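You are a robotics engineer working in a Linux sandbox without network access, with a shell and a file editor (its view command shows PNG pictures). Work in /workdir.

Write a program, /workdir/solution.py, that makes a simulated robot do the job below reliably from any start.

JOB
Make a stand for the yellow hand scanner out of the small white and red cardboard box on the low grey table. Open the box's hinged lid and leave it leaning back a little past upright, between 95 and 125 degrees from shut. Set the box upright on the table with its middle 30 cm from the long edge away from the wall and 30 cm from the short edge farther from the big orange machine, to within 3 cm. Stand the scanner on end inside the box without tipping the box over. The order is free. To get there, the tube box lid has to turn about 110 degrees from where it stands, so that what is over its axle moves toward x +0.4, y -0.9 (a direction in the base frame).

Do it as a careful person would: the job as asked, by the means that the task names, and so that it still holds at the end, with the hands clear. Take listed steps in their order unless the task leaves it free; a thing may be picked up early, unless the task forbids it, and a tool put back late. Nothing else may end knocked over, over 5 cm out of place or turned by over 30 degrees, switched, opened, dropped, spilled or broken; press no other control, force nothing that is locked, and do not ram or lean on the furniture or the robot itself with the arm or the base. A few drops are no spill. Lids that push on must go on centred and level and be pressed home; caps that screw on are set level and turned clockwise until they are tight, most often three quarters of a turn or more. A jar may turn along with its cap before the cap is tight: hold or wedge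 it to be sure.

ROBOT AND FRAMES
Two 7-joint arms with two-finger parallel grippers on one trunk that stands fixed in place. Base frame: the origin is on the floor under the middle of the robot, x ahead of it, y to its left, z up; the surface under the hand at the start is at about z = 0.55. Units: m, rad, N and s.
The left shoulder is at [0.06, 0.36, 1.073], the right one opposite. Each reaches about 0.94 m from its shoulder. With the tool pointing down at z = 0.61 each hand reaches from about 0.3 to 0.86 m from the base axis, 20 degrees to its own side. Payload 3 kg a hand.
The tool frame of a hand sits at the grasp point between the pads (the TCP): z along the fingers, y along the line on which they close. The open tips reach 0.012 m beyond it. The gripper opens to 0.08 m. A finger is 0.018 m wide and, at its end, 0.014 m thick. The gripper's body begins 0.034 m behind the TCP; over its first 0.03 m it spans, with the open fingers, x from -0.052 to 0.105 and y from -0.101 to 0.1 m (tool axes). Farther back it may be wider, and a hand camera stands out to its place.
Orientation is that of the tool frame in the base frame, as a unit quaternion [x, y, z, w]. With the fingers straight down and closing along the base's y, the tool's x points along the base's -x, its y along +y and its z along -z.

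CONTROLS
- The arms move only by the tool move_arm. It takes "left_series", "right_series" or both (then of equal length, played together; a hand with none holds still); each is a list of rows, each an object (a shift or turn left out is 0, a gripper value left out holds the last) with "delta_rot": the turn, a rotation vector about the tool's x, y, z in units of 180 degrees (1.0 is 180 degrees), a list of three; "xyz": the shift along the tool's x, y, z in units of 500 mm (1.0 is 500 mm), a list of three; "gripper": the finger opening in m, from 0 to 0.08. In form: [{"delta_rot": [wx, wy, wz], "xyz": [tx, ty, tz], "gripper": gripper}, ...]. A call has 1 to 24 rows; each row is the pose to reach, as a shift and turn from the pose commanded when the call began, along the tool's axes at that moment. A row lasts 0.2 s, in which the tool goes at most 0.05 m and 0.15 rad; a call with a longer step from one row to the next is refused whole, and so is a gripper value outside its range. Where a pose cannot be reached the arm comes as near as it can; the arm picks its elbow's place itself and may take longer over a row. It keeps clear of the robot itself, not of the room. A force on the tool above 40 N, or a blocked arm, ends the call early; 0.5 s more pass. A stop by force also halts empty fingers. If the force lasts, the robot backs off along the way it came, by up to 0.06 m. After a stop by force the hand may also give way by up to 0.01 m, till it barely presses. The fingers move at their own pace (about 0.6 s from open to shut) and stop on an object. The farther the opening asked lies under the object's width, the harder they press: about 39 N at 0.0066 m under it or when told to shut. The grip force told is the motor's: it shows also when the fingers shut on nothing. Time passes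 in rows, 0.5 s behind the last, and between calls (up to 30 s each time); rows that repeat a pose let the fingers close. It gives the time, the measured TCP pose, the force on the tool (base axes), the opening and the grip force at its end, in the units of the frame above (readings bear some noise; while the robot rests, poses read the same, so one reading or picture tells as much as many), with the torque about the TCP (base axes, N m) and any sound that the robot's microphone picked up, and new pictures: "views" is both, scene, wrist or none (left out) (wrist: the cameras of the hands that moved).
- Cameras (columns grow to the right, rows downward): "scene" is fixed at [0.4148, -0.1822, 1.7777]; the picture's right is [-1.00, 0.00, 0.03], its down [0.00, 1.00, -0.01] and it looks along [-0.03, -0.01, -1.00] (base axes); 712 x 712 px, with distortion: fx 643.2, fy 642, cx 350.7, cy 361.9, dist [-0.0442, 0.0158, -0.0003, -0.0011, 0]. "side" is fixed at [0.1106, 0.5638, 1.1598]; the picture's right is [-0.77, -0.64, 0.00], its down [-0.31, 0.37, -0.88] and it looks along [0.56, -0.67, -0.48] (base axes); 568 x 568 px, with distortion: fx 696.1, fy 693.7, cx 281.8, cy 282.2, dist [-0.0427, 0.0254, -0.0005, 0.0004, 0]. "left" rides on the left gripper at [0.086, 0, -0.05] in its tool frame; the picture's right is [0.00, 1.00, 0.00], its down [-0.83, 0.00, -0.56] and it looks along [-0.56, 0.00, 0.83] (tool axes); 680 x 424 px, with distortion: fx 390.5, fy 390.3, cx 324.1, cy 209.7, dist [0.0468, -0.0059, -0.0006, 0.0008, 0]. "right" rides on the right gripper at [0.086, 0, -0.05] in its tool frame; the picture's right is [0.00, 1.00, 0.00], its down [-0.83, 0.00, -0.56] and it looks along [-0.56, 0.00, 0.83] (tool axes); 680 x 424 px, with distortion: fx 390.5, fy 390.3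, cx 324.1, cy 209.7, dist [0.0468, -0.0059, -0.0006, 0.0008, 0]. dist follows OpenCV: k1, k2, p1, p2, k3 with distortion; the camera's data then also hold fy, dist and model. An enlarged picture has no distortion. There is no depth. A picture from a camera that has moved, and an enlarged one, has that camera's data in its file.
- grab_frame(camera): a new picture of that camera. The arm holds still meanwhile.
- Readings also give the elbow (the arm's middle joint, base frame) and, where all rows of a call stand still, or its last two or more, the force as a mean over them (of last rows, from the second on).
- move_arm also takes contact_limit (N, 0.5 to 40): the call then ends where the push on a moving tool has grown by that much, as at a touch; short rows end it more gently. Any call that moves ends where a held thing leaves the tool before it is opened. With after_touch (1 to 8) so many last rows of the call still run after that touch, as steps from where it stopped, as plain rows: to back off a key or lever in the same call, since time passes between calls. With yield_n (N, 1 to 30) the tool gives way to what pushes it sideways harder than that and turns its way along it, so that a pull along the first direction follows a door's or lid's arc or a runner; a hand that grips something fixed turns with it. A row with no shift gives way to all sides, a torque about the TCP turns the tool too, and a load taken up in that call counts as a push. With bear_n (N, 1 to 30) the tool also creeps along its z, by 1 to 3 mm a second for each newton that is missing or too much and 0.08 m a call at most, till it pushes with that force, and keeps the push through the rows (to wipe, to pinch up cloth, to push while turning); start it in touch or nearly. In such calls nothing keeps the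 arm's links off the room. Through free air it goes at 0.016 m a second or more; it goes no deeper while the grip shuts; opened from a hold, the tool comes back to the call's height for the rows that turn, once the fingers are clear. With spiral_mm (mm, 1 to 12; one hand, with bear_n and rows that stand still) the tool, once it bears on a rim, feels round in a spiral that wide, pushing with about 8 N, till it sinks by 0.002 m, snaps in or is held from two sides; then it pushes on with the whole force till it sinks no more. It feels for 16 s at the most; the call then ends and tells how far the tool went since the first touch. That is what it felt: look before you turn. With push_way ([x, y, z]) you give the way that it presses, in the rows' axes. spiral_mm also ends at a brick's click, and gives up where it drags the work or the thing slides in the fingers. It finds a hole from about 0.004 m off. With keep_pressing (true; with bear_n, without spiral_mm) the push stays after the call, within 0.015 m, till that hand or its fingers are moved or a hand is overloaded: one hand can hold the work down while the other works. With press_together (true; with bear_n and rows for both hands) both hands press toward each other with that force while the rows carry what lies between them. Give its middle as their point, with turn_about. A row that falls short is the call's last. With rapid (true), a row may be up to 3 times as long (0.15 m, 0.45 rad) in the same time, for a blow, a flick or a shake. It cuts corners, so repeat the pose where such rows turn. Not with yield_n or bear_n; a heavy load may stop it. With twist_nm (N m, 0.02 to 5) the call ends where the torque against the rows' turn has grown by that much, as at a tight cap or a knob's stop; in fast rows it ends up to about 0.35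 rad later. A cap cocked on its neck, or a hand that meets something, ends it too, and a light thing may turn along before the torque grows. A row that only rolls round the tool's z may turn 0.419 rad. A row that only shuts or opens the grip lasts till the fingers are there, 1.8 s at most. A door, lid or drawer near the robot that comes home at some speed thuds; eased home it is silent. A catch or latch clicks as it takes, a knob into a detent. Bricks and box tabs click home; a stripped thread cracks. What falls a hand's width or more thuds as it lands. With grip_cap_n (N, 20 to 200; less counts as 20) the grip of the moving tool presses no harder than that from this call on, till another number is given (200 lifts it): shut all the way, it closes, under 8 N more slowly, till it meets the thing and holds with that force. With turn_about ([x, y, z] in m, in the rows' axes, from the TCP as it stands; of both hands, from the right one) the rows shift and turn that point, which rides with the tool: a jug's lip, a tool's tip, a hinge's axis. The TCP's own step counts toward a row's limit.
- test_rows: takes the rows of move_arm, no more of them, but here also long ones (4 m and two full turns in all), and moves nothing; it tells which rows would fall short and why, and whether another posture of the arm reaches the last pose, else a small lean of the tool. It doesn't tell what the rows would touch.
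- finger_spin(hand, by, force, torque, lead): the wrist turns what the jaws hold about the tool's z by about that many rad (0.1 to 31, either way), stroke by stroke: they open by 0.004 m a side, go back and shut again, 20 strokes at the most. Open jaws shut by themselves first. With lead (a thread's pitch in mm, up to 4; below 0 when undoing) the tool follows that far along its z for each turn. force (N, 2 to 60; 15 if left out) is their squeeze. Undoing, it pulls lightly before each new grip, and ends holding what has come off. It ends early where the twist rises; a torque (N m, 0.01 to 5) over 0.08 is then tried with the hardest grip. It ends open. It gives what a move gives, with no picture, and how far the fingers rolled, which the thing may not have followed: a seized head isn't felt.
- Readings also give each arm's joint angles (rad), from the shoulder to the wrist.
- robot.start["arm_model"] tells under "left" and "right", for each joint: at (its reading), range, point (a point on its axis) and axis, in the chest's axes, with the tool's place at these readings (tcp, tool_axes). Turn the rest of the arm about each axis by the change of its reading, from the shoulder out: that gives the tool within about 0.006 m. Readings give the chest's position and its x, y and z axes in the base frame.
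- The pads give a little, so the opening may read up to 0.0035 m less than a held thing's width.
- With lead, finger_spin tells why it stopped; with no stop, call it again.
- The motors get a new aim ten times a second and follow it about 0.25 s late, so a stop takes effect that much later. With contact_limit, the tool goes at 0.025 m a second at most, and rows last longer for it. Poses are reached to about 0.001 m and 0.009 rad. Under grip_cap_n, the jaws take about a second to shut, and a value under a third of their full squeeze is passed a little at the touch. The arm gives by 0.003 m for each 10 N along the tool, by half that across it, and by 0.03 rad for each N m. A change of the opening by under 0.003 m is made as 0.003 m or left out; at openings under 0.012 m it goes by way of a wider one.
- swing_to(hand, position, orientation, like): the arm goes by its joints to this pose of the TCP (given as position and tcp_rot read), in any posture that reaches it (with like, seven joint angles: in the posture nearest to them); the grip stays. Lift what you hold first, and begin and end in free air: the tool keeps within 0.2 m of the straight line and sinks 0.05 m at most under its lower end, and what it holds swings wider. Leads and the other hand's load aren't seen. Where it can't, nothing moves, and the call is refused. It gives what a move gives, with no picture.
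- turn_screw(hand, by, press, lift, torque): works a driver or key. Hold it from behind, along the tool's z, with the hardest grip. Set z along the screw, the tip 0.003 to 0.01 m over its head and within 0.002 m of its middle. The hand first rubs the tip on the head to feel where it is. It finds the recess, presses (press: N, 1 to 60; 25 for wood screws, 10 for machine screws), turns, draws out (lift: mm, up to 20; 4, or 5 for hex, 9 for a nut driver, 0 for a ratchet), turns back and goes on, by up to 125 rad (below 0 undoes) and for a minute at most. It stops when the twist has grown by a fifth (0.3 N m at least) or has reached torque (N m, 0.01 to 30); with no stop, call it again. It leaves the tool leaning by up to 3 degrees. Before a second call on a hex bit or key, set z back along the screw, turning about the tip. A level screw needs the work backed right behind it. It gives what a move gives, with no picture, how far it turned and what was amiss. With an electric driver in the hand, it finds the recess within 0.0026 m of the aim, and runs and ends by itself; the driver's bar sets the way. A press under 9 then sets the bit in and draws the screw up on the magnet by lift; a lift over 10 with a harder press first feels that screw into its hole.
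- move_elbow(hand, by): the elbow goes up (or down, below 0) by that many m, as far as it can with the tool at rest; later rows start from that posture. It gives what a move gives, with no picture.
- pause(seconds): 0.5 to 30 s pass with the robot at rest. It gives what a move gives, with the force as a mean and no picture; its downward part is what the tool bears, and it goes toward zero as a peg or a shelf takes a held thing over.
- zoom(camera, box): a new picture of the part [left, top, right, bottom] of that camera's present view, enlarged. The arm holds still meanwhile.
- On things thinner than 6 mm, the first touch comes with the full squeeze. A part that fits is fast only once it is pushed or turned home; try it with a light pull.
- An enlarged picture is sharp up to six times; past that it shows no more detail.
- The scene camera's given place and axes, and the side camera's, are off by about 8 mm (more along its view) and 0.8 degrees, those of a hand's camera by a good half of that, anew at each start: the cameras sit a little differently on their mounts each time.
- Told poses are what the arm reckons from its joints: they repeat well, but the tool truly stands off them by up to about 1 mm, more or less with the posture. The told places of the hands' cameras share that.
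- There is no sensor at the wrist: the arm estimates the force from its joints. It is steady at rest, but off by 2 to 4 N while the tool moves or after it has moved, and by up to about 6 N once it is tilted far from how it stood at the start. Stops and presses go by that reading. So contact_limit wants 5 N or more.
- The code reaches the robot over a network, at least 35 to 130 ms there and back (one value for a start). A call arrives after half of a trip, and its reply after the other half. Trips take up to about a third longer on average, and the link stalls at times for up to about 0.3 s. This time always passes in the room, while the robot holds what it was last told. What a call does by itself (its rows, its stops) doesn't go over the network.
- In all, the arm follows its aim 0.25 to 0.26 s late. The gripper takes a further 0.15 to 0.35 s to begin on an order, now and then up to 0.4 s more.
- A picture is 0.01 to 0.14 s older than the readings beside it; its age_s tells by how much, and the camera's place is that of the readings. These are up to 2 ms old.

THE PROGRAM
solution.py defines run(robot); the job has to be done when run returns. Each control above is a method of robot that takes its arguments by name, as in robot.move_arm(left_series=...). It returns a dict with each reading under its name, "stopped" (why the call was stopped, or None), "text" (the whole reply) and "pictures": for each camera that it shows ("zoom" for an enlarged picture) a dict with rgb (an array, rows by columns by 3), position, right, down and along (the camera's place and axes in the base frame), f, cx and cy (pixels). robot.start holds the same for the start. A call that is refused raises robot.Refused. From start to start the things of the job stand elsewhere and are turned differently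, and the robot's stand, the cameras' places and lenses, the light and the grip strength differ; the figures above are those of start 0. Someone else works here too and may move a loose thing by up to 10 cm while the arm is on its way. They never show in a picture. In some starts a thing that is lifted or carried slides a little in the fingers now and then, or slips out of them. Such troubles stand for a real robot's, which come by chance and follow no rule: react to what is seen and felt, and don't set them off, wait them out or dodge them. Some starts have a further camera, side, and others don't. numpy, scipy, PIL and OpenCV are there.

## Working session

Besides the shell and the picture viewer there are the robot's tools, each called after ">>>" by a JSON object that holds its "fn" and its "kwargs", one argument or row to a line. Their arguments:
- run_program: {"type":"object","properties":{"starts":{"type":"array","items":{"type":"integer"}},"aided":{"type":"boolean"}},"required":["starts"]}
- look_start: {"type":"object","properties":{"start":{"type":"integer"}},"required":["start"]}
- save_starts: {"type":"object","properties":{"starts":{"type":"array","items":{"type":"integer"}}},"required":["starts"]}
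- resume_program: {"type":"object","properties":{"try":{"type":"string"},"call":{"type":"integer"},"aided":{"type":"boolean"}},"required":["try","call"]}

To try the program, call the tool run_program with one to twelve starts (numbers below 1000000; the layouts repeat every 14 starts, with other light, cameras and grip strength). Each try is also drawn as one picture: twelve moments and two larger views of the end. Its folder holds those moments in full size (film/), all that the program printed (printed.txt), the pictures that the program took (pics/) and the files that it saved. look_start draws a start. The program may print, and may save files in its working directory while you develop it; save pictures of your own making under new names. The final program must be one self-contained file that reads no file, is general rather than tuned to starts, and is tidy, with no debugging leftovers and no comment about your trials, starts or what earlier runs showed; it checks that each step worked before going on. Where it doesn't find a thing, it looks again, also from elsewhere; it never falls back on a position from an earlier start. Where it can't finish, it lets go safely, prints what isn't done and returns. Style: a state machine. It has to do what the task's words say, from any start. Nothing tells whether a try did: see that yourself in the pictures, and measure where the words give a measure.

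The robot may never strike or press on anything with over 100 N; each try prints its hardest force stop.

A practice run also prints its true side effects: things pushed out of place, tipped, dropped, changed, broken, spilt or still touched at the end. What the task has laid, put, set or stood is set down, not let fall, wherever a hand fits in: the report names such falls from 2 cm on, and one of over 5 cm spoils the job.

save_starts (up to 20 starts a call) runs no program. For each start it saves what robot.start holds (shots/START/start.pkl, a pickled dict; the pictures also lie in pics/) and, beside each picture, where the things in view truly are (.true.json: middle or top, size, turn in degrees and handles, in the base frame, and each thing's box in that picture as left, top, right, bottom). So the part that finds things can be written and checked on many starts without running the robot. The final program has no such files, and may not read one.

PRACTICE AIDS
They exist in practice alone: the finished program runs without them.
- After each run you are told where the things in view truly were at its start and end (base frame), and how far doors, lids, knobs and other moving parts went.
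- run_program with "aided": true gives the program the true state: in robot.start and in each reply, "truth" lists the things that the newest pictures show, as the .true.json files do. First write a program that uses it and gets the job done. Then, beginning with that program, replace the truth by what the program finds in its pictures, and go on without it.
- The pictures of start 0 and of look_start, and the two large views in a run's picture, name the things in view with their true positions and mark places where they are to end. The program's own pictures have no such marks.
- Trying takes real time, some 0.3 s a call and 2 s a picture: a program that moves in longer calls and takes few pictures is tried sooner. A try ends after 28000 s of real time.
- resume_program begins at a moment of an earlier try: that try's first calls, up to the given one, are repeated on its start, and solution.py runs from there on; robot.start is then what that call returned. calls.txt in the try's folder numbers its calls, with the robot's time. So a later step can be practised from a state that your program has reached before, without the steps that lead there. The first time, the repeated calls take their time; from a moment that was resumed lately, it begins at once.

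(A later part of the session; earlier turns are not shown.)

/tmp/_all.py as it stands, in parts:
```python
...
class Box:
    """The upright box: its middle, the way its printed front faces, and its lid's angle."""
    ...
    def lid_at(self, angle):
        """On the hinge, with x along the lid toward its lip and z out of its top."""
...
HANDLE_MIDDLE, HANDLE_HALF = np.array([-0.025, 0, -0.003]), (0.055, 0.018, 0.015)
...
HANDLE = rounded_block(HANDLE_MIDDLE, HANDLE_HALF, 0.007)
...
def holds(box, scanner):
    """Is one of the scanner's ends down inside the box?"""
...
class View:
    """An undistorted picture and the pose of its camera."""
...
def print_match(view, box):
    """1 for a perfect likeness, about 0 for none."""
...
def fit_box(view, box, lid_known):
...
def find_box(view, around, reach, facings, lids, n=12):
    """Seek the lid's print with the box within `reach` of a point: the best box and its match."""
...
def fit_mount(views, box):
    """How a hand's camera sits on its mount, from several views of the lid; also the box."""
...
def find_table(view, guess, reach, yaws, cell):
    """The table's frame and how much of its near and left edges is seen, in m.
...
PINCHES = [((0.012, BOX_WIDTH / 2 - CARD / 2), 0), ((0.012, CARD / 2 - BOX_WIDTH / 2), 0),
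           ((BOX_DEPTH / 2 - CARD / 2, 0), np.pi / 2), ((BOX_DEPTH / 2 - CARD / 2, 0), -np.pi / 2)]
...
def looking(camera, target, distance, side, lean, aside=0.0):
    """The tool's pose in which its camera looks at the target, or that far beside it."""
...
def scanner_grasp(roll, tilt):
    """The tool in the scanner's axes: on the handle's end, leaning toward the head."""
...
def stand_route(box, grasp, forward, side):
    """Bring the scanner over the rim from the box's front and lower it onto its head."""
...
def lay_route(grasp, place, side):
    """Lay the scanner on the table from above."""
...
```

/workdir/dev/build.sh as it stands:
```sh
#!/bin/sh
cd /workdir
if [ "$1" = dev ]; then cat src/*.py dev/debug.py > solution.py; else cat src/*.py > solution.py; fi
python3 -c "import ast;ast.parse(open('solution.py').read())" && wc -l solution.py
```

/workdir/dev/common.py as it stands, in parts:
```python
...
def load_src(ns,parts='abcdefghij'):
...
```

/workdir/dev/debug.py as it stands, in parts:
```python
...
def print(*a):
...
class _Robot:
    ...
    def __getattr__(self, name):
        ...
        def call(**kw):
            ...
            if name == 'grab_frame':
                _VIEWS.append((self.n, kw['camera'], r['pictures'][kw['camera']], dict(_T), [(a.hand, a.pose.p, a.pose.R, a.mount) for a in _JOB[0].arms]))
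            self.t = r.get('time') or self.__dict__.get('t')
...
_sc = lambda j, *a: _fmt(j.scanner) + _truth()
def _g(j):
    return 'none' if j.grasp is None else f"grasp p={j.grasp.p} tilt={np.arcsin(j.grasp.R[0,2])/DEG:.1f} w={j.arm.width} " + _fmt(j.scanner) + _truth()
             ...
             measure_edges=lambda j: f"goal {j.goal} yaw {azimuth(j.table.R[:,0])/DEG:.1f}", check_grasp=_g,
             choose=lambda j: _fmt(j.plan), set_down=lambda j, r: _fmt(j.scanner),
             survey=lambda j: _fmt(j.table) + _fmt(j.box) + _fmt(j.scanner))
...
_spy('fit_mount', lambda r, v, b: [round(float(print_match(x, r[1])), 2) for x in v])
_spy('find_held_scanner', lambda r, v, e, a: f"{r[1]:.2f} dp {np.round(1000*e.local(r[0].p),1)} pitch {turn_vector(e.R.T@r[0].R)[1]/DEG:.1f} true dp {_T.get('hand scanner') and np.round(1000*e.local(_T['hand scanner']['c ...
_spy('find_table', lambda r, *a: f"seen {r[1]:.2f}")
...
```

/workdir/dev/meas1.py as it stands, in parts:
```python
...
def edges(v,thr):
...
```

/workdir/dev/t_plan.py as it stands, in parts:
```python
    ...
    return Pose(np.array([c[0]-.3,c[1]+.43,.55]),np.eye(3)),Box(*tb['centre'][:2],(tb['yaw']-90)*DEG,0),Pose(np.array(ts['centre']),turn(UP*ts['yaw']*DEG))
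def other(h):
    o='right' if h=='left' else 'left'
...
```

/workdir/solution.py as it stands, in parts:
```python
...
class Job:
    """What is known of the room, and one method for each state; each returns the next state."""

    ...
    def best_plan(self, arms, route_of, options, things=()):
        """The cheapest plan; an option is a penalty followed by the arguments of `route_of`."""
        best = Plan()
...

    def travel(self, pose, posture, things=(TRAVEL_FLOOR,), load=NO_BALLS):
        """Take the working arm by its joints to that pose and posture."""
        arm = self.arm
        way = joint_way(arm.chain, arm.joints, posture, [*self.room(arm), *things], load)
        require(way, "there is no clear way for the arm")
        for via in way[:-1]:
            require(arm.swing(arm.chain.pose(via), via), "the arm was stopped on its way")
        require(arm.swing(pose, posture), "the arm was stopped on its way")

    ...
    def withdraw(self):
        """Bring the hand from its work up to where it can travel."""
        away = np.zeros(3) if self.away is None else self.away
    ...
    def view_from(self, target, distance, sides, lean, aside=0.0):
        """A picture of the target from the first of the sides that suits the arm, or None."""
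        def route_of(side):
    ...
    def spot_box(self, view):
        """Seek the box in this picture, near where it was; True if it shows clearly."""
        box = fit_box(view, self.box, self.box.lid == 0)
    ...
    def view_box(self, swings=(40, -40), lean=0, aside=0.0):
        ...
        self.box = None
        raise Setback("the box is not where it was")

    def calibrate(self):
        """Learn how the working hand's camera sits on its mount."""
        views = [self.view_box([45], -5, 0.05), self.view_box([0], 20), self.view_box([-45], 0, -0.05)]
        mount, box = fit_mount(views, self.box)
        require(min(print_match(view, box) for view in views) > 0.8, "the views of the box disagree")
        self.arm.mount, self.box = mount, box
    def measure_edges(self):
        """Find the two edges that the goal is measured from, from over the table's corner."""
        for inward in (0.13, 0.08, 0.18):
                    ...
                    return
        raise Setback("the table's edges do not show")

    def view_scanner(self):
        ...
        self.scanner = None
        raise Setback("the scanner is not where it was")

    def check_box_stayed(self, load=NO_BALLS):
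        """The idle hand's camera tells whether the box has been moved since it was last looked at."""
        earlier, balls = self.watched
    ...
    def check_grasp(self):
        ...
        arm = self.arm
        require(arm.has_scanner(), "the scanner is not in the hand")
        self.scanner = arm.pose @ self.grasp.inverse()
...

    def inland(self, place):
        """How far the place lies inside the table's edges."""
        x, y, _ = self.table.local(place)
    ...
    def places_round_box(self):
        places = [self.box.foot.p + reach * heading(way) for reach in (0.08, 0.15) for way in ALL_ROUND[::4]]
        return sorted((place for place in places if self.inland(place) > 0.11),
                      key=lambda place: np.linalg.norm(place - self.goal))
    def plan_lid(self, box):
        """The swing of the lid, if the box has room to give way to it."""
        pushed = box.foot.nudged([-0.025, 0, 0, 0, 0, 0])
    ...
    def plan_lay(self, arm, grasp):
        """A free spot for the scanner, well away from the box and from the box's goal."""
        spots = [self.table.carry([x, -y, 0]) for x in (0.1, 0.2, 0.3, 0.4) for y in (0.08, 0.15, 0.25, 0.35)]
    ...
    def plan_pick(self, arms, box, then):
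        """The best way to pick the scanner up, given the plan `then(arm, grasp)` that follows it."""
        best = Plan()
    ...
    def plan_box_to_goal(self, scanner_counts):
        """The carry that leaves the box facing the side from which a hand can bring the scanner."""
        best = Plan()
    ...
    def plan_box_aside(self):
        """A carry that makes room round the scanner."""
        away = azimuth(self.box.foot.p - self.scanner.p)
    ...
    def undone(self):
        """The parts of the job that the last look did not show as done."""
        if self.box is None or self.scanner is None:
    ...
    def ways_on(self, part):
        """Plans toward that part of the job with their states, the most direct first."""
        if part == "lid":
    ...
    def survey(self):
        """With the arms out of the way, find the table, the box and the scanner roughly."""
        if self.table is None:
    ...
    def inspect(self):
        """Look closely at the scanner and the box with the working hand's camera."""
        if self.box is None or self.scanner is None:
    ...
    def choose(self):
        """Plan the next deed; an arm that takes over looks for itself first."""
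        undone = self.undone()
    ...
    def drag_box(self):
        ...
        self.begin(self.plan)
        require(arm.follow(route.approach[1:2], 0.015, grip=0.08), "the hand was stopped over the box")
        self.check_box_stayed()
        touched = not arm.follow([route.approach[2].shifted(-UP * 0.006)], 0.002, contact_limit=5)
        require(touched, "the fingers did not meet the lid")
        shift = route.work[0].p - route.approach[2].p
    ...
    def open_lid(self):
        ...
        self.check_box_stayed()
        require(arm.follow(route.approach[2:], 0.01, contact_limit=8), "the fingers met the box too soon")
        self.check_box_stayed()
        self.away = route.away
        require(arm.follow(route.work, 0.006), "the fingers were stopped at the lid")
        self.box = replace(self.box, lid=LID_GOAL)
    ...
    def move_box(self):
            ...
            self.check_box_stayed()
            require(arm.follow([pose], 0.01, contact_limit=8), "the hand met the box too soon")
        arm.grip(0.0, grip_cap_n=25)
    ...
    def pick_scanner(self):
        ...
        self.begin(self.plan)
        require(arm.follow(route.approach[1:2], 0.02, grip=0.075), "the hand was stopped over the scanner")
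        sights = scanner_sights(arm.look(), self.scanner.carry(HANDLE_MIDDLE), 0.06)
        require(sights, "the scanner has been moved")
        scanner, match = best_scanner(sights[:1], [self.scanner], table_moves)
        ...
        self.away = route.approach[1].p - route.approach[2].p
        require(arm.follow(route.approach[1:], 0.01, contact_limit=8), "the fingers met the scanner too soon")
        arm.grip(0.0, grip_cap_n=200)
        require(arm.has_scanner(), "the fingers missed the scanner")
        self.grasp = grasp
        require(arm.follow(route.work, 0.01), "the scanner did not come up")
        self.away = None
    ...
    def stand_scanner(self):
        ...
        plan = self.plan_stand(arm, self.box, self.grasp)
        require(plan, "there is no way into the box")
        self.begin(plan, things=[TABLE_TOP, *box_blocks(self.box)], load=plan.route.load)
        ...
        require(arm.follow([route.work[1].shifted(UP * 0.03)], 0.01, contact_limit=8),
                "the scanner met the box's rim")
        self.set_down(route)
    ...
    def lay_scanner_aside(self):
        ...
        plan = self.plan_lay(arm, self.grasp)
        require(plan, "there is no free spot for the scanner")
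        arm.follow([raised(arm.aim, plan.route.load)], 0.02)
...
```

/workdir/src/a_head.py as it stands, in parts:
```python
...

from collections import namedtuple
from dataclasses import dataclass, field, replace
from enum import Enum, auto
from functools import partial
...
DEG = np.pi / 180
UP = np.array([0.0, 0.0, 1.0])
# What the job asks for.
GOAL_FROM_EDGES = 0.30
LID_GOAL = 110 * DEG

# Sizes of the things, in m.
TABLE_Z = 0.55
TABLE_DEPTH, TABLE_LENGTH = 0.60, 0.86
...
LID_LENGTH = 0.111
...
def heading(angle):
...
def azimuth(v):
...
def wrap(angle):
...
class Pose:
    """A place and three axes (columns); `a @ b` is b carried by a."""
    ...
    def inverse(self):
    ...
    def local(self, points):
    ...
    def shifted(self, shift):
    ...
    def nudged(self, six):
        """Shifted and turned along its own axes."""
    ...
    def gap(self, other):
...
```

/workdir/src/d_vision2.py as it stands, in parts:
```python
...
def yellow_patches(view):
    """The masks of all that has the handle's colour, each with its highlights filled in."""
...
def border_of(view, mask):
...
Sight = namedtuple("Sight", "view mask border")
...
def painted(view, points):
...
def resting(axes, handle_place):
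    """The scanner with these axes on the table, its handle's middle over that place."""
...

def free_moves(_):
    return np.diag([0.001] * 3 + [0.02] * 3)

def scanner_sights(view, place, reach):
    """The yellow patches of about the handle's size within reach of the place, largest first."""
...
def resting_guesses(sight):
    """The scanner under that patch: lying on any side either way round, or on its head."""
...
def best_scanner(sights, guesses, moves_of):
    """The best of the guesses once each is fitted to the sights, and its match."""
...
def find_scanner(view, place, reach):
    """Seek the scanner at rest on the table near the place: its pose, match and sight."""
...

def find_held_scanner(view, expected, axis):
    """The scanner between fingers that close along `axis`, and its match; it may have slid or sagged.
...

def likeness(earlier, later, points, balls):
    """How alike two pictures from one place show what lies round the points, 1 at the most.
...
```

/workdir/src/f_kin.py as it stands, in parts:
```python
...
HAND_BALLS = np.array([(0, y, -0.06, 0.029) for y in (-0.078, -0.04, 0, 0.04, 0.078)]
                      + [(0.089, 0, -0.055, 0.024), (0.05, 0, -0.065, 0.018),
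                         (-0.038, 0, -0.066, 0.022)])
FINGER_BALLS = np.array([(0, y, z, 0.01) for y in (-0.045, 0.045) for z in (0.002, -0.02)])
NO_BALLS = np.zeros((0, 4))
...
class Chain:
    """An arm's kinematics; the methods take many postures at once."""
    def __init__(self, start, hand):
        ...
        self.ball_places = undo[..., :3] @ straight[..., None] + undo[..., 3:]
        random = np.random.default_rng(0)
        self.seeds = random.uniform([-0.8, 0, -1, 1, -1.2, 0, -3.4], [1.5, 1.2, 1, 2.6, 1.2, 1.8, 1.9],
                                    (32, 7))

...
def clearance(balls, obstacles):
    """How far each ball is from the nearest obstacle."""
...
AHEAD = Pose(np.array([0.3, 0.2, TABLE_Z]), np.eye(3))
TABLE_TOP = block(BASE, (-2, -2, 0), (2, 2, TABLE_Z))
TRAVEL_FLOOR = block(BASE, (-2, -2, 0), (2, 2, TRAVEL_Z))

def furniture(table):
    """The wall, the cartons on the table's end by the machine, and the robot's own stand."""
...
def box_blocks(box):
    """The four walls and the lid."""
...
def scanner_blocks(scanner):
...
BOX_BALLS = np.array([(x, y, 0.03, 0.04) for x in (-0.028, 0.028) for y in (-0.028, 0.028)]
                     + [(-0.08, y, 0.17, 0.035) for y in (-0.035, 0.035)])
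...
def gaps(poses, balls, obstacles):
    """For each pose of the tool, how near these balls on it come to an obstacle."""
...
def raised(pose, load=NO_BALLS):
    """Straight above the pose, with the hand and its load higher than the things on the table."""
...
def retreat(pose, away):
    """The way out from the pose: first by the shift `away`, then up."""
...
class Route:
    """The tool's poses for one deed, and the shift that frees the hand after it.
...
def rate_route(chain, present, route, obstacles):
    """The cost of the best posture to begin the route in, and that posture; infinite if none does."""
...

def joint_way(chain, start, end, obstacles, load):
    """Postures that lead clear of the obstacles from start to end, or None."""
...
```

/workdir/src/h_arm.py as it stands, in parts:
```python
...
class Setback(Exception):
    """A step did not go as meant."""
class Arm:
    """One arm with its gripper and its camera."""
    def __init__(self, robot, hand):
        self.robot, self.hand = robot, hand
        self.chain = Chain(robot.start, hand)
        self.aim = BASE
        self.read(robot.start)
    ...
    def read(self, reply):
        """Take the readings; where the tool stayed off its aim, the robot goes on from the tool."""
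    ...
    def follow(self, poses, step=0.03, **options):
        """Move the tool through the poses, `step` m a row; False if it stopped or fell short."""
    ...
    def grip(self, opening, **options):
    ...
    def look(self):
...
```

```bash
cd /workdir && python3 - <<'E'
def sub(p, a, b):
    s=open(p).read(); assert s.count(a)>=1, (p,a); open(p,'w').write(s.replace(a,b))
def between(p, a, b, new):
    s=open(p).read(); i=s.index(a); j=s.index(b,i); open(p,'w').write(s[:i]+new+s[j:])
between('src/d_vision2.py','def find_held_scanner','def likeness(','''def find_held_scanner(view, expected):
    """The scanner in the hand, which may have slid from the expected pose, and its match.

    Only a band along the handle counts, since the machine behind it has much the same colour.
    """
    band = painted(view, expected.carry(HANDLE * [1.25, 1.2, 1.2] + [0.005, 0, 0]))
    mask = max((patch & band for patch in yellow_patches(view)), key=np.sum, default=band & False)
    if mask.sum() <= 0.1 * band.sum():
        return expected, 0.0
    border = border_of(view, mask)
    inner = cv2.erode(band.astype(np.uint8), np.ones((5, 5))) > 0
    border = border[inner[tuple(border.T[::-1].astype(int))]]
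    guesses = [expected.shifted(slide * way) for slide in (0.001, 0.012)
               for way in (expected.R[:, 0], view.pose.R[:, 2])]
    return best_scanner([Sight(view, mask, border)], guesses, lambda _: FREE_MOVES[:3])


''')
between('src/d_vision2.py','def free_moves','def scanner_sights','''FREE_MOVES = np.diag([0.001] * 3 + [0.02] * 3)


''')
sub('src/a_head.py',"from collections import namedtuple\n","from collections import namedtuple\nfrom contextlib import suppress\n")
sub('src/h_arm.py','''        self.chain = Chain(robot.start, hand)
''','''        self.chain = Chain(robot.start, hand)
''')
E
cat > src/i_job.py <<'E'
# --------------------------------------------------------------------------
# The job
# --------------------------------------------------------------------------

class State(Enum):
    SURVEY = auto()
    INSPECT = auto()
    CHOOSE = auto()
    DRAG_BOX = auto()
    OPEN_LID = auto()
    MOVE_BOX = auto()
    PICK_SCANNER = auto()
    STAND_SCANNER = auto()
    LAY_SCANNER_ASIDE = auto()
    CLEAR_HANDS = auto()
    RECOVER = auto()
    GIVE_UP = auto()
    END = auto()


class Part(Enum):
    LID = "open the lid to between 95 and 125 degrees"
    BOX = "set the box at its place"
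    SCANNER = "stand the scanner in the box"


MOST_SETBACKS = 15
MOST_CHOICES = 40
CLEAR_MATCH = 0.85
ALL_ROUND = np.arange(0, 360, 10) * DEG
NEARBY = np.array([0, 15, -15, 30, -30]) * DEG
LID_ANGLES = np.array([0, 15, 30, 45, 60, 75, 90, 100, 110, 120, 135, 150]) * DEG
NEARLY_SHUT = 25 * DEG


class Job:
    """What is known of the room, and one method for each state; each returns the next state."""

    def __init__(self, robot):
        self.robot = robot
        self.arms = [Arm(robot, "left"), Arm(robot, "right")]
        self.arm = None             # The working arm; the other one waits at home.
        self.table = self.box = self.scanner = None
        self.edges_measured = False
        self.watched = None         # The idle hand's picture of the box, and what hid parts of it.
        self.plan = None
        self.after_pick = None
        self.grasp = None           # The tool in the scanner's axes while it is held.
        self.away = np.zeros(3)     # The shift that frees the hand from its present work.
        self.setbacks = self.choices = 0

    def work(self):
        state = State.SURVEY
        while state is not State.END:
            try:
                state = getattr(self, state.name.lower())()
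            except (Setback, self.robot.Refused) as trouble:
                print(f"Setback in {state.name}: {trouble}")
                self.setbacks += 1
                state = State.RECOVER if self.setbacks < MOST_SETBACKS else State.GIVE_UP

    # ---- What is known

    @property
    def goal(self):
        return self.table.carry([GOAL_FROM_EDGES, -GOAL_FROM_EDGES, 0])

    def inland(self, place):
        """How far the place lies inside the table's edges."""
        x, y, _ = self.table.local(place)
        return min(x, -y, TABLE_DEPTH - x)

    def other(self, arm):
        return self.arms[arm is self.arms[0]]

    def room(self, arm):
        return furniture(self.table) + self.other(arm).obstacles()

    def undone(self):
        """The parts of the job that the last look did not show as done."""
        if self.box is None or self.scanner is None:
            return list(Part)
        stands = holds(self.box, self.scanner) and abs(self.scanner.R[2, 0]) > np.cos(12 * DEG)
        lid_margin, box_margin = (3 * DEG, 0.007) if stands else (6 * DEG, 0.015)
        done = {Part.LID: abs(self.box.lid - LID_GOAL) < LID_TOLERANCE - lid_margin,
                Part.BOX: np.linalg.norm(self.box.foot.p - self.goal) < GOAL_TOLERANCE - box_margin,
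                Part.SCANNER: stands}
        return [part for part in Part if not done[part]]

    # ---- Getting about

    def travel(self, pose, posture, things=(TRAVEL_FLOOR,), load=NO_BALLS):
        """Take the working arm by its joints to that pose and posture."""
        arm = self.arm
        way = joint_way(arm.chain, arm.joints, posture, [*self.room(arm), *things], load, self.table)
        require(way, "there is no clear way for the arm")
        for via in way[:-1]:
            require(arm.swing(arm.chain.pose(via), via), "the arm was stopped on its way")
        require(arm.swing(pose, posture), "the arm was stopped on its way")

    def begin(self, plan, **how):
        self.travel(plan.route.approach[0], plan.posture, **how)

    def withdraw(self):
        """Bring the hand from its work up to where it can travel."""
        away, self.away = self.away, np.zeros(3)
        self.arm.follow(retreat(self.arm.aim, away), 0.02)

    def send_home(self):
        if self.arm and self.arm.pose.gap(self.arm.home)[0] > 0.01:
            self.travel(self.arm.home, self.arm.home_joints)

    def take_over(self, arm):
        if arm is not self.arm:
            self.send_home()
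            self.arm = arm

    def set_down(self, pose, away):
        """Lower the scanner toward that pose of the tool till it is felt to bear, then let go."""
        arm = self.arm
        require(arm.has_scanner(), "the scanner is not in the hand")
        arm.follow([pose.shifted(-UP * 0.012)], 0.003, contact_limit=6)
        self.scanner, self.grasp, self.away = arm.pose @ self.grasp.inverse(), None, away
        arm.grip(0.07)
        self.withdraw()

    # ---- Looking

    def view_from(self, target, distance, sides, lean, aside=0.0):
        """A picture of the target from the first of the sides that suits the arm, or None."""
        def route_of(side):
            return Route([looking(self.arm.camera, target, distance, side, lean, aside)])

        plan = self.best_plan([self.arm], route_of, [(0.05 * k, s) for k, s in enumerate(sides)])
        if not plan:
            return None
        self.begin(plan)
        return self.arm.look()

    def wide_views(self):
        """Pictures from all cameras as they stand, then from a hand over each part of the table."""
        for camera in ("scene", "left", "right", "side"):
            if camera in self.robot.start["pictures"]:
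                yield View(self.robot.grab_frame(camera=camera)["pictures"][camera])
        if self.table is not None:
            for arm, x in product(self.arms, (-0.15, 0.15)):
                self.take_over(arm)
                view = self.view_from(self.goal + [x, 0.12 * arm.outward, 0], 0.45,
                                      np.pi + 3 * NEARBY, 20 * DEG)
                if view:
                    yield view

    def spot_box(self, view):
        """Seek the box in this picture, near where it was; True if it shows clearly."""
        box = fit_box(view, self.box, self.box.lid == 0)
        if print_match(view, box) < CLEAR_MATCH:
            found, _ = find_box(view, box.foot.p, 0.14, ALL_ROUND, LID_ANGLES)
            box = max(box, found or box, key=partial(print_match, view))
        if box.lid < 4 * DEG:
            box = fit_box(view, replace(box, lid=0), True)
        match = print_match(view, box)
        if match > 0.65:
            self.box = box
        return match > CLEAR_MATCH

    def view_box(self, swings=(40, -40), lean=0, aside=0.0):
        """A picture that shows the lid: from these angles off its front, or else from elsewhere."""
        tries = [(0.26, swings, lean, aside), (0.3, np.negative(swings), 10, 0), (0.36, swings, 30, 0),
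                 *((0.36, [swing], -10, 0) for swing in (0, 90, -90, 180))]
        for distance, swings, lean, aside in tries:
            middle = self.box.lid_at(self.box.lid).carry([LID_LENGTH / 2, 0, 0])
            front, usual = (self.box.facing, -10) if self.box.lid > 50 * DEG else (np.pi, 10)
            sides = [front + swing * DEG + near for near in NEARBY for swing in swings]
            view = self.view_from(middle, distance, sides, (usual + lean) * DEG, aside)
            if view and self.spot_box(view):
                return view
        self.box = None
        raise Setback("the box is not where it was")

    def calibrate(self):
        """Learn how the working hand's camera sits on its mount."""
        views = [self.view_box([45], -5, 0.05), self.view_box([0], 20), self.view_box([-45], 0, -0.05)]
        mount, box = fit_mount(views, self.box)
        require(min(print_match(view, box) for view in views) > 0.8, "the views of the box disagree")
        self.arm.mount, self.box = mount, box

    def measure_edges(self):
        """Find the two edges that the goal is measured from, from over the table's corner."""
        for inward in (0.13, 0.08, 0.18):
            view = self.view_from(self.table.carry([inward, -inward, 0]), 0.5,
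                                  np.array([180, 135, 225, 90, 270]) * DEG, 25 * DEG)
            if view:
                table, seen = find_table(view, self.table, 0.04, np.arange(-3, 3.1, 0.5) * DEG, 0.002)
                if seen > 0.1:
                    self.table, self.edges_measured = table, True
                    return
        raise Setback("the table's edges do not show")

    def view_scanner(self):
        """Find the scanner near where it was; unless it lies flat, two views tell how it is tilted."""
        inside = holds(self.box, self.scanner)
        front, lean = (self.box.facing, 0.0) if inside else (np.pi, 20 * DEG)
        swings = (50, -50, 0, 100, -100) if inside else (0, 70, -70, 140, -140)
        place, sights = self.scanner.carry(HANDLE_MIDDLE), []
        for distance, swing in zip((0.3, 0.3, 0.42, 0.42, 0.42), swings):
            view = self.view_from(place, distance, front + swing * DEG + NEARBY, lean)
            if view is None:
                continue
            scanner, match, sight = find_scanner(view, place, 0.3)
            if match < 0.4:
                continue
            sights.append(sight)
            if match < 0.93 or abs(scanner.R[2, 0]) > 0.5:
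                if len(sights) < 2:
                    place = scanner.carry(HANDLE_MIDDLE)
                    continue
                scanner, match = best_scanner(sights[-2:], resting_guesses(sight), lambda _: FREE_MOVES)
            if match > 0.75:
                self.scanner = scanner
                return
        self.scanner = None
        raise Setback("the scanner is not where it was")

    def check_box_stayed(self, load=NO_BALLS):
        """The idle hand's camera tells whether the box has been moved since it was inspected."""
        earlier, balls = self.watched
        alike = likeness(earlier, self.other(self.arm).look(), self.box.corners,
                         np.vstack([balls, self.arm.balls(load)]))
        require(alike is None or alike > 0.55, "the box has been moved")

    def check_lid_below(self):
        """The working hand's camera, just over the shut box, tells the same."""
        view = self.arm.look()
        seen = fit_box(view, self.box, True)
        require(print_match(view, seen) > 0.45 and seen.foot.gap(self.box.foot)[0] < 0.006,
                "the box has been moved")

    def check_scanner_below(self):
        """Just over the lying scanner, it tells whether that has been moved."""
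        sights = scanner_sights(self.arm.look(), self.scanner.carry(HANDLE_MIDDLE), 0.06)
        require(sights, "the scanner has been moved")
        seen, match = best_scanner(sights[:1], [self.scanner], table_moves)
        require(match > 0.6 and self.scanner.gap(seen)[0] < 0.01, "the scanner has been moved")

    def check_grasp(self):
        """See that the scanner is still in the hand; how far it has slid out since the last check."""
        arm = self.arm
        require(arm.has_scanner(), "the scanner is not in the hand")
        self.scanner = arm.pose @ self.grasp.inverse()
        seen, match = find_held_scanner(arm.look(), self.scanner)
        slide = seen.p - self.scanner.p
        if match < 0.7 or np.linalg.norm(slide) < 0.006 or slide @ arm.pose.R[:, 2] < 0:
            return 0.0
        self.scanner, self.grasp = seen, seen.inverse() @ arm.pose
        return np.linalg.norm(slide)

    # ---- Planning

    def best_plan(self, arms, route_of, options, things=()):
        """The cheapest plan; an option is a penalty followed by the arguments of `route_of`."""
        best = Plan()
        for (penalty, *option), arm in product(sorted(options, key=lambda o: o[0]), arms):
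            penalty += 0.3 * (arm is not self.arm)
            if penalty < best.cost:
                route = route_of(*option)
                cost, posture = rate_route(arm.chain, arm.joints, route, [*self.room(arm), *things])
                best = min(best, Plan(cost + penalty, arm, posture, route, option))
        return best

    def places_round_box(self):
        places = [self.box.foot.p + reach * heading(way)
                  for reach, way in product((0.08, 0.15), ALL_ROUND[::4])]
        return [place for place in places if self.inland(place) > 0.11]

    def plan_lid(self, box, tilts=(40, 30, 22)):
        """The swing of the lid, if the box has room to give way to it."""
        pushed = box.foot.nudged([-0.025, 0, 0, 0, 0, 0])
        cramped = self.inland(pushed.p) < 0.05 or gaps([pushed], BOX_BALLS, furniture(self.table)) < 0
        if cramped and box.lid < NEARLY_SHUT:
            return Plan()
        lean = DEG if box.lid < LID_GOAL else -DEG
        options = [(0.015 * (40 - tilt) + 0.1 * in_front, lean * tilt, in_front)
                   for tilt, in_front in product(tilts, (False, True))]
        return self.best_plan(self.arms, partial(lid_route, box), options, scanner_blocks(self.scanner))

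    def plan_drag(self):
        """A slide of the shut box to where its lid is easy to open."""
        best = Plan()
        for place in sorted(self.places_round_box(), key=lambda p: np.linalg.norm(p - self.goal)):
            then = self.plan_lid(Box(*place[:2], self.box.facing, 0.0)).cost
            options = [(then + 0.01 * abs(lean), place, side, lean * DEG)
                       for side, lean in product(ALL_ROUND[::3], (0, 20, -20))]
            if then < best.cost:
                best = min(best, self.best_plan(self.arms, partial(drag_route, self.box), options,
                                                scanner_blocks(self.scanner)))
            if best.cost < 1.2:
                break
        return best

    def plan_carry(self, place, facing):
        spin = wrap(facing - self.box.facing)
        options = [(0.1 * abs(way) + 25 * lift, place, way, pinch, lift) for way, pinch, lift
                   in product({spin, spin - 2 * np.pi * np.sign(spin)}, PINCHES, (0.01, 0.055))]
        return self.best_plan(self.arms, partial(box_route, self.box), options,
                              scanner_blocks(self.scanner))

    def plan_stand(self, arm, box, grasp):
        options = [(5 * forward + 0.5 * abs(side), forward, side)
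                   for forward, side in product((0, 0.01, 0.018, 0.023), NEARBY)]
        return self.best_plan([arm], partial(stand_route, box, grasp), options, box_blocks(box))

    def plan_lay(self, arm, grasp):
        """A free spot for the scanner, well away from the box and from the box's goal."""
        spots = [self.table.carry([x, -y, 0])
                 for x, y in product((0.1, 0.2, 0.3, 0.4), (0.08, 0.15, 0.25, 0.35))]
        options = [(0.003 * abs(side - 190) + 3 * max(0.3 - np.linalg.norm(spot - self.box.foot.p), 0),
                    spot, side * DEG) for spot, side in product(spots, (190, 140, 240, 90))
                   if min(np.linalg.norm(spot - p) for p in (self.goal, self.box.foot.p)) > 0.21]
        return self.best_plan([arm], partial(lay_route, grasp), options, box_blocks(self.box))

    def plan_pick(self, arms, box, then):
        """The best way to pick the scanner up, given the plan `then(arm, grasp)` that follows it."""
        best = Plan()
        rolls = [roll for roll in np.arange(4) * np.pi / 2
                 if (self.scanner @ scanner_grasp(roll, 0)).R[2, 2] < 0.5]
        for tilt, arm, roll in product((32, 45, 22, 15, 8), arms, rolls):
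            grasp = scanner_grasp(roll, tilt * DEG)
            pick = self.best_plan([arm], partial(pick_route, self.scanner, box),
                                  [(0.01 * abs(tilt - 35), grasp)], box_blocks(box))
            if pick < best:
                best = min(best, replace(pick, cost=pick.cost + then(arm, grasp).cost))
        return best

    def plan_pick_to_stand(self, arms, box):
        return self.plan_pick(arms, box, lambda arm, grasp: self.plan_stand(arm, box, grasp))

    def plan_box_to_goal(self):
        """The carry that leaves the box facing the side from which a hand can bring the scanner."""
        best = Plan()
        for helper, angle in product(self.arms, (120, 140, 100)):
            facing = azimuth(self.goal - helper.chain.points[0]) + angle * DEG * helper.outward
            then = self.plan_pick_to_stand([helper], Box(*self.goal[:2], facing, LID_GOAL)).cost
            if then < best.cost:
                carry = self.plan_carry(self.goal, facing)
                best = min(best, replace(carry, cost=carry.cost + then))
        return best

    def plan_box_aside(self):
        """A carry that makes room round the scanner."""
        places = sorted(self.places_round_box(), key=lambda p: -np.linalg.norm(p - self.scanner.p))
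        return min((self.plan_carry(place, self.box.facing) for place in places[:4]), default=Plan())

    def ways_on(self, part):
        """Plans toward that part of the job with their states, the most direct first."""
        if part is Part.LID:
            yield State.OPEN_LID, self.plan_lid(self.box)
            if self.box.lid < NEARLY_SHUT:
                yield State.DRAG_BOX, self.plan_drag()
            yield State.OPEN_LID, self.plan_lid(self.box, (16, 10))
        elif part is Part.BOX:
            yield State.MOVE_BOX, self.plan_box_to_goal()
        else:
            yield State.STAND_SCANNER, self.plan_pick_to_stand(self.arms, self.box)
        yield State.LAY_SCANNER_ASIDE, self.plan_pick(self.arms, self.box, self.plan_lay)
        if part is not Part.LID:
            yield State.MOVE_BOX, self.plan_box_aside()

    # ---- States

    def survey(self):
        """With the arms out of the way, find the table, the box and the scanner roughly."""
        if self.table is None:
            for arm in self.arms:
                require(arm.follow([arm.home], 0.045, grip=0.08), "the arm was stopped on its way")
                arm.home_joints = arm.joints
        self.send_home()
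        for view in self.wide_views():
            if self.table is None:
                table, seen = find_table(view, AHEAD, 0.2, np.arange(-12, 13, 1.5) * DEG, 0.004)
                if seen < 0.07:
                    continue
                self.table = table
            for lids in ([0], LID_ANGLES[4::2]):
                if self.box is None:
                    box, match = find_box(view, self.goal, 0.36, ALL_ROUND, lids)
                    self.box = box if match > 0.7 else None
            if self.scanner is None:
                scanner, match, _ = find_scanner(view, self.goal + 0.02 * UP, 0.5)
                self.scanner = scanner if match > 0.82 else None
            if self.box and self.scanner:
                return State.INSPECT if self.arm else State.CHOOSE
        raise Setback("the table, the box or the scanner does not show")

    def inspect(self):
        """Look closely at the scanner and the box with the working hand's camera."""
        if self.box is None or self.scanner is None:
            return State.SURVEY
        if self.arm.mount is None:
            self.calibrate()
        if not self.edges_measured:
            self.measure_edges()
        self.view_scanner()
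        self.view_box()
        self.watched = self.other(self.arm).look(), self.arm.balls()
        return State.CHOOSE

    def choose(self):
        """Plan the next deed; an arm that takes over looks for itself first."""
        undone = self.undone()
        if not undone:
            return State.CLEAR_HANDS
        self.choices += 1
        if self.choices > MOST_CHOICES:
            return State.GIVE_UP
        state, self.plan = next(((s, p) for s, p in self.ways_on(undone[0]) if p), (None, None))
        require(self.plan, f"neither arm can {undone[0].value}")
        if self.plan.arm is not self.arm:
            self.take_over(self.plan.arm)
            return State.INSPECT
        if state in (State.STAND_SCANNER, State.LAY_SCANNER_ASIDE):
            self.after_pick = state
            return State.PICK_SCANNER
        return state

    def drag_box(self):
        arm, route = self.arm, self.plan.route
        _, hover, press = route.approach
        self.begin(self.plan)
        require(arm.follow([hover], 0.015, grip=0.08), "the hand was stopped over the box")
        self.check_box_stayed()
        touched = not arm.follow([press.shifted(-UP * 0.006)], 0.002, contact_limit=5)
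        require(touched, "the fingers did not meet the lid")
        arm.follow([arm.aim.shifted(route.work[0].p - press.p)], 0.01,
                   bear_n=6, push_way=(-UP @ arm.aim.R).tolist())
        self.box = Box(*arm.pose.p[:2], self.box.facing, 0.0)
        self.withdraw()
        return State.INSPECT

    def open_lid(self):
        arm, route = self.arm, self.plan.route
        _, hover, beside = route.approach
        self.begin(self.plan)
        require(arm.follow([hover], 0.02, grip=0.05), "the hand was stopped over the box")
        if self.box.lid == 0:
            self.check_lid_below()
        self.check_box_stayed()
        require(arm.follow([beside], 0.01, contact_limit=8), "the fingers met the box too soon")
        self.check_box_stayed()
        self.away = route.away
        require(arm.follow(route.work, 0.006), "the fingers were stopped at the lid")
        self.box = replace(self.box, lid=LID_GOAL)
        self.withdraw()
        return State.INSPECT

    def move_box(self):
        arm, route = self.arm, self.plan.route
        self.begin(self.plan)
        arm.grip(0.04)
        for pose in route.approach[1:]:
            self.check_box_stayed()
            require(arm.follow([pose], 0.01, contact_limit=8), "the hand met the box too soon")
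        arm.grip(0.0, grip_cap_n=25)
        in_hand = arm.pose.inverse() @ self.box.foot
        arrived = arm.follow(route.work[:-1], 0.012)
        arm.follow([arm.aim.shifted(UP * (route.work[-1].p - arm.aim.p))], 0.005, contact_limit=6)
        foot = arm.pose @ in_hand
        self.box = Box(*foot.p[:2], azimuth(foot.R[:, 0]), self.box.lid)
        arm.grip(0.03)
        require(arrived, "the box did not come all the way")
        self.withdraw()
        return State.INSPECT

    def pick_scanner(self):
        arm, route, (grasp,) = self.arm, self.plan.route, self.plan.option
        _, hover, pick = route.approach
        self.begin(self.plan)
        require(arm.follow([hover], 0.02, grip=0.075), "the hand was stopped over the scanner")
        if holds(self.box, self.scanner):
            self.check_box_stayed()
        else:
            self.check_scanner_below()
        self.away = hover.p - pick.p
        require(arm.follow([pick], 0.01, contact_limit=8), "the fingers met the scanner too soon")
        arm.grip(0.0, grip_cap_n=200)
        require(arm.has_scanner(), "the fingers missed the scanner")
        self.grasp, self.away = grasp, np.zeros(3)
        require(arm.follow(route.work, 0.01), "the scanner did not come up")
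        if self.check_grasp() > 0.01:
            self.set_down(pick, hover.p - pick.p)
            raise Setback("the scanner slid in the fingers")
        return self.after_pick

    def stand_scanner(self):
        arm = self.arm
        plan = self.plan_stand(arm, self.box, self.grasp)
        require(plan, "there is no way into the box")
        self.begin(plan, things=[TABLE_TOP, *box_blocks(self.box)], load=plan.route.load)
        for _ in range(2):
            self.check_box_stayed(plan.route.load)
            self.check_grasp()
            route = stand_route(self.box, self.grasp, *plan.option)
            over, down = route.work
            require(arm.follow([over], 0.015), "the hand was stopped over the box")
        require(arm.follow([down.shifted(UP * 0.03)], 0.01, contact_limit=8),
                "the scanner met the box's rim")
        self.set_down(down, route.away)
        return State.INSPECT

    def lay_scanner_aside(self):
        arm = self.arm
        plan = self.plan_lay(arm, self.grasp)
        require(plan, "there is no free spot for the scanner")
        require(arm.follow([raised(arm.aim, plan.route.load)], 0.02), "the scanner did not come up")
        self.begin(plan, load=plan.route.load)
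        self.check_grasp()
        route = lay_route(self.grasp, *plan.option)
        down, = route.work
        arm.follow([route.approach[0], down.shifted(UP * 0.05)], 0.02)
        self.set_down(down, route.away)
        return State.INSPECT

    def clear_hands(self):
        self.send_home()
        self.check_box_stayed()
        print("Done: the scanner stands in the open box, and the box is at its place.")
        return State.END

    def recover(self):
        """After a setback: lay the scanner down if it is still held, else get the hand clear."""
        arm = self.arm
        if arm is None:
            return State.SURVEY
        if self.grasp is not None:
            arm.grip(0.0)
            if arm.has_scanner():
                return State.LAY_SCANNER_ASIDE
            lost = arm.pose @ self.grasp.inverse()
            self.scanner, self.grasp = resting(lost.R, lost.p), None
        if 0.035 < arm.width < 0.045 or arm.width < 0.025:
            arm.grip(0.05)
        self.withdraw()
        return State.INSPECT

    def give_up(self):
        """Put down what the hand holds, take the hand away and tell what is not done."""
        arm = self.arm
        with suppress(Setback, self.robot.Refused):
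            if self.grasp is not None and arm.has_scanner():
                self.set_down(arm.aim.shifted(UP * (TABLE_Z + 0.03 - arm.aim.p)), np.zeros(3))
            if arm:
                self.withdraw()
                self.send_home()
        for part in self.undone():
            print(f"Not done: {part.value}.")
        return State.END


def run(robot):
    Job(robot).work()
E
python3 - <<'E'
def sub(p, a, b):
    s=open(p).read(); assert s.count(a)>=1, (p,a); open(p,'w').write(s.replace(a,b))
def between(p, a, b, new):
    s=open(p).read(); i=s.index(a); j=s.index(b,i) if b else len(s); open(p,'w').write(s[:i]+new+s[j:])
import os; os.chdir('/workdir')
sub('src/a_head.py',"GOAL_FROM_EDGES = 0.30\nLID_GOAL = 110 * DEG\n","GOAL_FROM_EDGES, GOAL_TOLERANCE = 0.30, 0.03\nLID_GOAL, LID_TOLERANCE = 110 * DEG, 15 * DEG\n")
sub('src/i_job.py',"        if 0.035 < arm.width < 0.045 or arm.width < 0.025:\n            arm.grip(0.05)\n","        if arm.width < 0.025:\n            arm.grip(0.05)\n")
sub('src/i_job.py',"            self.scanner, self.grasp = resting(lost.R, lost.p), None\n","            self.scanner, self.grasp = resting(lost.R, lost.p), None\n")
between('src/f_kin.py','def joint_way',None,'''def joint_way(chain, start, end, obstacles, load, table):
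    """Postures that lead clear of the obstacles from start to end, or None.

    A load keeps over the table if it can, in case it slips out of the fingers.
    """
    on_tool = np.vstack([HAND_BALLS, FINGER_BALLS, load])

    def measures(postures):
        balls = chain.balls(postures, on_tool)
        over = inland(table, balls[:, -len(load):, :3]).min() if len(load) else 1.0
        return np.array([clearance(balls, [obstacle]).min() for obstacle in obstacles]), over

    least_room, least_over = measures(np.array([start, end]))
    spreads = np.linspace(0, 0.7, 200)[:, None]
    vias = np.clip((start + end) / 2 + spreads * chain.random.normal(size=(200, 7)),
                   chain.low + 0.1, chain.high - 0.1)
    best, best_over = None, -np.inf
    for via in vias:
        room, over = measures(np.vstack([np.linspace(start, via, 15), np.linspace(via, end, 15)]))
        if over > best_over and np.all(room > np.minimum(least_room, 0.02) - 0.004):
            best, best_over = via, over
            if over > min(least_over, 0.06) - 0.01:
                break
    if best is None:
        return None
    return [posture for a, b in ((start, best), (best, end))
            for posture in np.linspace(a, b, int(np.abs(b - a).max() / 0.8) + 2)[1:]]


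''')
sub('src/f_kin.py','''        random = np.random.default_rng(0)
        self.seeds = random.uniform([-0.8, 0, -1, 1, -1.2, 0, -3.4], [1.5, 1.2, 1, 2.6, 1.2, 1.8, 1.9],
                                    (32, 7))''','''        self.random = np.random.default_rng(0)
        self.seeds = self.random.uniform([-0.8, 0, -1, 1, -1.2, 0, -3.4],
                                         [1.5, 1.2, 1, 2.6, 1.2, 1.8, 1.9], (32, 7))''')
sub('src/f_kin.py','def furniture(table):','''def inland(table, points):
    """How far the points lie inside the table's edges."""
    x, y, _ = np.moveaxis(table.local(points), -1, 0)
    return np.min([x, -y, TABLE_DEPTH - x], axis=0)


def furniture(table):''')
between('src/i_job.py','    def inland(self, place):','    def other(','')
sub('src/i_job.py','self.inland(place)','inland(self.table, place)')
sub('src/i_job.py',"        cramped = self.inland(pushed.p) < 0.05 or gaps([pushed], BOX_BALLS, furniture(self.table)) < 0\n","        cramped = (inland(self.table, pushed.p) < 0.05\n                   or gaps([pushed], BOX_BALLS, furniture(self.table))[0] < 0)\n")
sub('dev/debug.py',"lambda r, v, e, a:","lambda r, v, e:")
sub('dev/debug.py',"set_down=lambda j, r:","set_down=lambda j, *a:")
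sub('dev/debug.py',"def _g(j):","_SKIP = ()\ndef _g(j):")
E
dev/build.sh dev
cat > dev/t_g2.py <<'E'
import sys, pickle, re, os, numpy as np, cv2
sys.path.insert(0,'dev')
from common import *
load_src(globals())
for run in sys.argv[1:]:
    f=f'{run}/trace.txt'; txt=open(f if os.path.exists(f) else f'{run}/printed.txt').read()
    calls={}
    for line in txt.split('\n'):
        m=re.search(r'PICK_SCANNER Plan.*x=\[ *[-\d.]+ +[-\d.]+ +([-\d.]+)',line)
        if m: tilt=np.arcsin(float(m[1]))
        m=re.search(r'\[(\d+) t=[\d.]+\] check_grasp',line)
        if m: calls[int(m[1])]=tilt
    out=[]
    for k, cam, pic, T, arms in pickle.load(open(f'{run}/views.pkl','rb')):
        if k not in calls: continue
        hand,p,R,mount=[a for a in arms if a[0]==cam][0]
        v=View(pic,mount); tool=Pose(p,R); sc=tool@scanner_grasp(0,calls[k]).inverse()
        est,m=find_held_scanner(v,sc); d=sc.local(est.p)-sc.local(T['hand scanner']['centre'])
        out.append('%.2f(%.0f,%.0f,%.0f)'%(m,*d*1000))
    print(run[5:],*out)
E
python3 dev/t_g2.py runs/009* runs/010_start[0-35] runs/011*
```

```text
1644 solution.py
009_start10 0.97(1,-1,-2) 0.95(1,-0,-2) 0.93(1,-0,-1)
010_start0 0.98(-1,0,1) 0.92(-1,1,0) 0.92(-1,1,0)
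010_start1 0.98(1,-1,-1) 0.89(1,-1,-1) 0.87(1,-0,-1)
010_start2 0.98(1,-1,-1) 0.97(1,-0,-2) 0.96(1,-0,-2)
010_start3 0.98(0,-1,-3) 0.88(2,-0,-1) 0.88(2,-0,-0)
010_start5 0.98(1,1,-2) 0.97(1,0,-2) 0.97(1,1,-4)
011_start11 0.96(-2,0,2) 0.96(-2,1,2) 0.96(-1,1,-2) 0.90(1,2,-1) 0.90(1,1,-0)
011_start12 0.95(-2,2,-1) 0.92(-1,3,-1) 0.92(-1,3,-0)
011_start13 0.97(-0,1,-0) 0.93(-0,0,-0) 0.95(-0,-1,-1)
011_start4 0.97(1,-0,-2) 0.89(1,0,-2) 0.79(1,1,-3)
011_start6 0.97(1,-2,-2) 0.92(1,-2,-2) 0.90(1,-2,-5)
011_start7 0.97(-5,1,2) 0.97(-5,1,2) 0.89(-5,1,1) 0.80(-5,1,2)
011_start8 0.95(1,-1,-2) 0.88(1,0,-2) 0.83(2,-1,1)
011_start9 0.97(-3,2,2) 0.92(-2,1,4) 0.93(-2,1,1)
```

```bash
cd /workdir && ls && ls dev src runs 2>/dev/null | head -120 && wc -l src/* solution.py && cat dev/build.sh
```

```text
dev
pics
runs
shots
solution.py
src
start0
view
dev:
build.sh
common.py
debug.py
ev.sh
exp1.py
exp2.py
exp3.py
exp4.py
kin0.py
lib0.py
meas1.py
mont.py
mount10.npy
ov.py
sc.sh
t_box.py
t_col.py
t_g.py
t_g2.py
t_plan.py
t_plan2.py
t_rect.py
t_sc.py
t_sc2.py
t_tab.py
t_v.py
t_why.py

runs:
002_start10
003_start10
004_start10
005_start10
008_start10
009_start10
010_start0
010_start1
010_start2
010_start3
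010_start4
010_start5
010_start6
011_start11
011_start12
011_start13
011_start4
011_start6
011_start7
011_start8
011_start9

src:
a_head.py
b_things.py
c_vision.py
d_vision2.py
e_vision3.py
f_kin.py
g_routes.py
h_arm.py
i_job.py
    96 src/a_head.py
    54 src/b_things.py
   174 src/c_vision.py
   180 src/d_vision2.py
    49 src/e_vision3.py
   255 src/f_kin.py
   101 src/g_routes.py
    97 src/h_arm.py
   555 src/i_job.py
  1644 solution.py
  3205 total
#!/bin/sh
cd /workdir
if [ "$1" = dev ]; then cat src/*.py dev/debug.py > solution.py; else cat src/*.py > solution.py; fi
python3 -c "import ast;ast.parse(open('solution.py').read())" && wc -l solution.py
```

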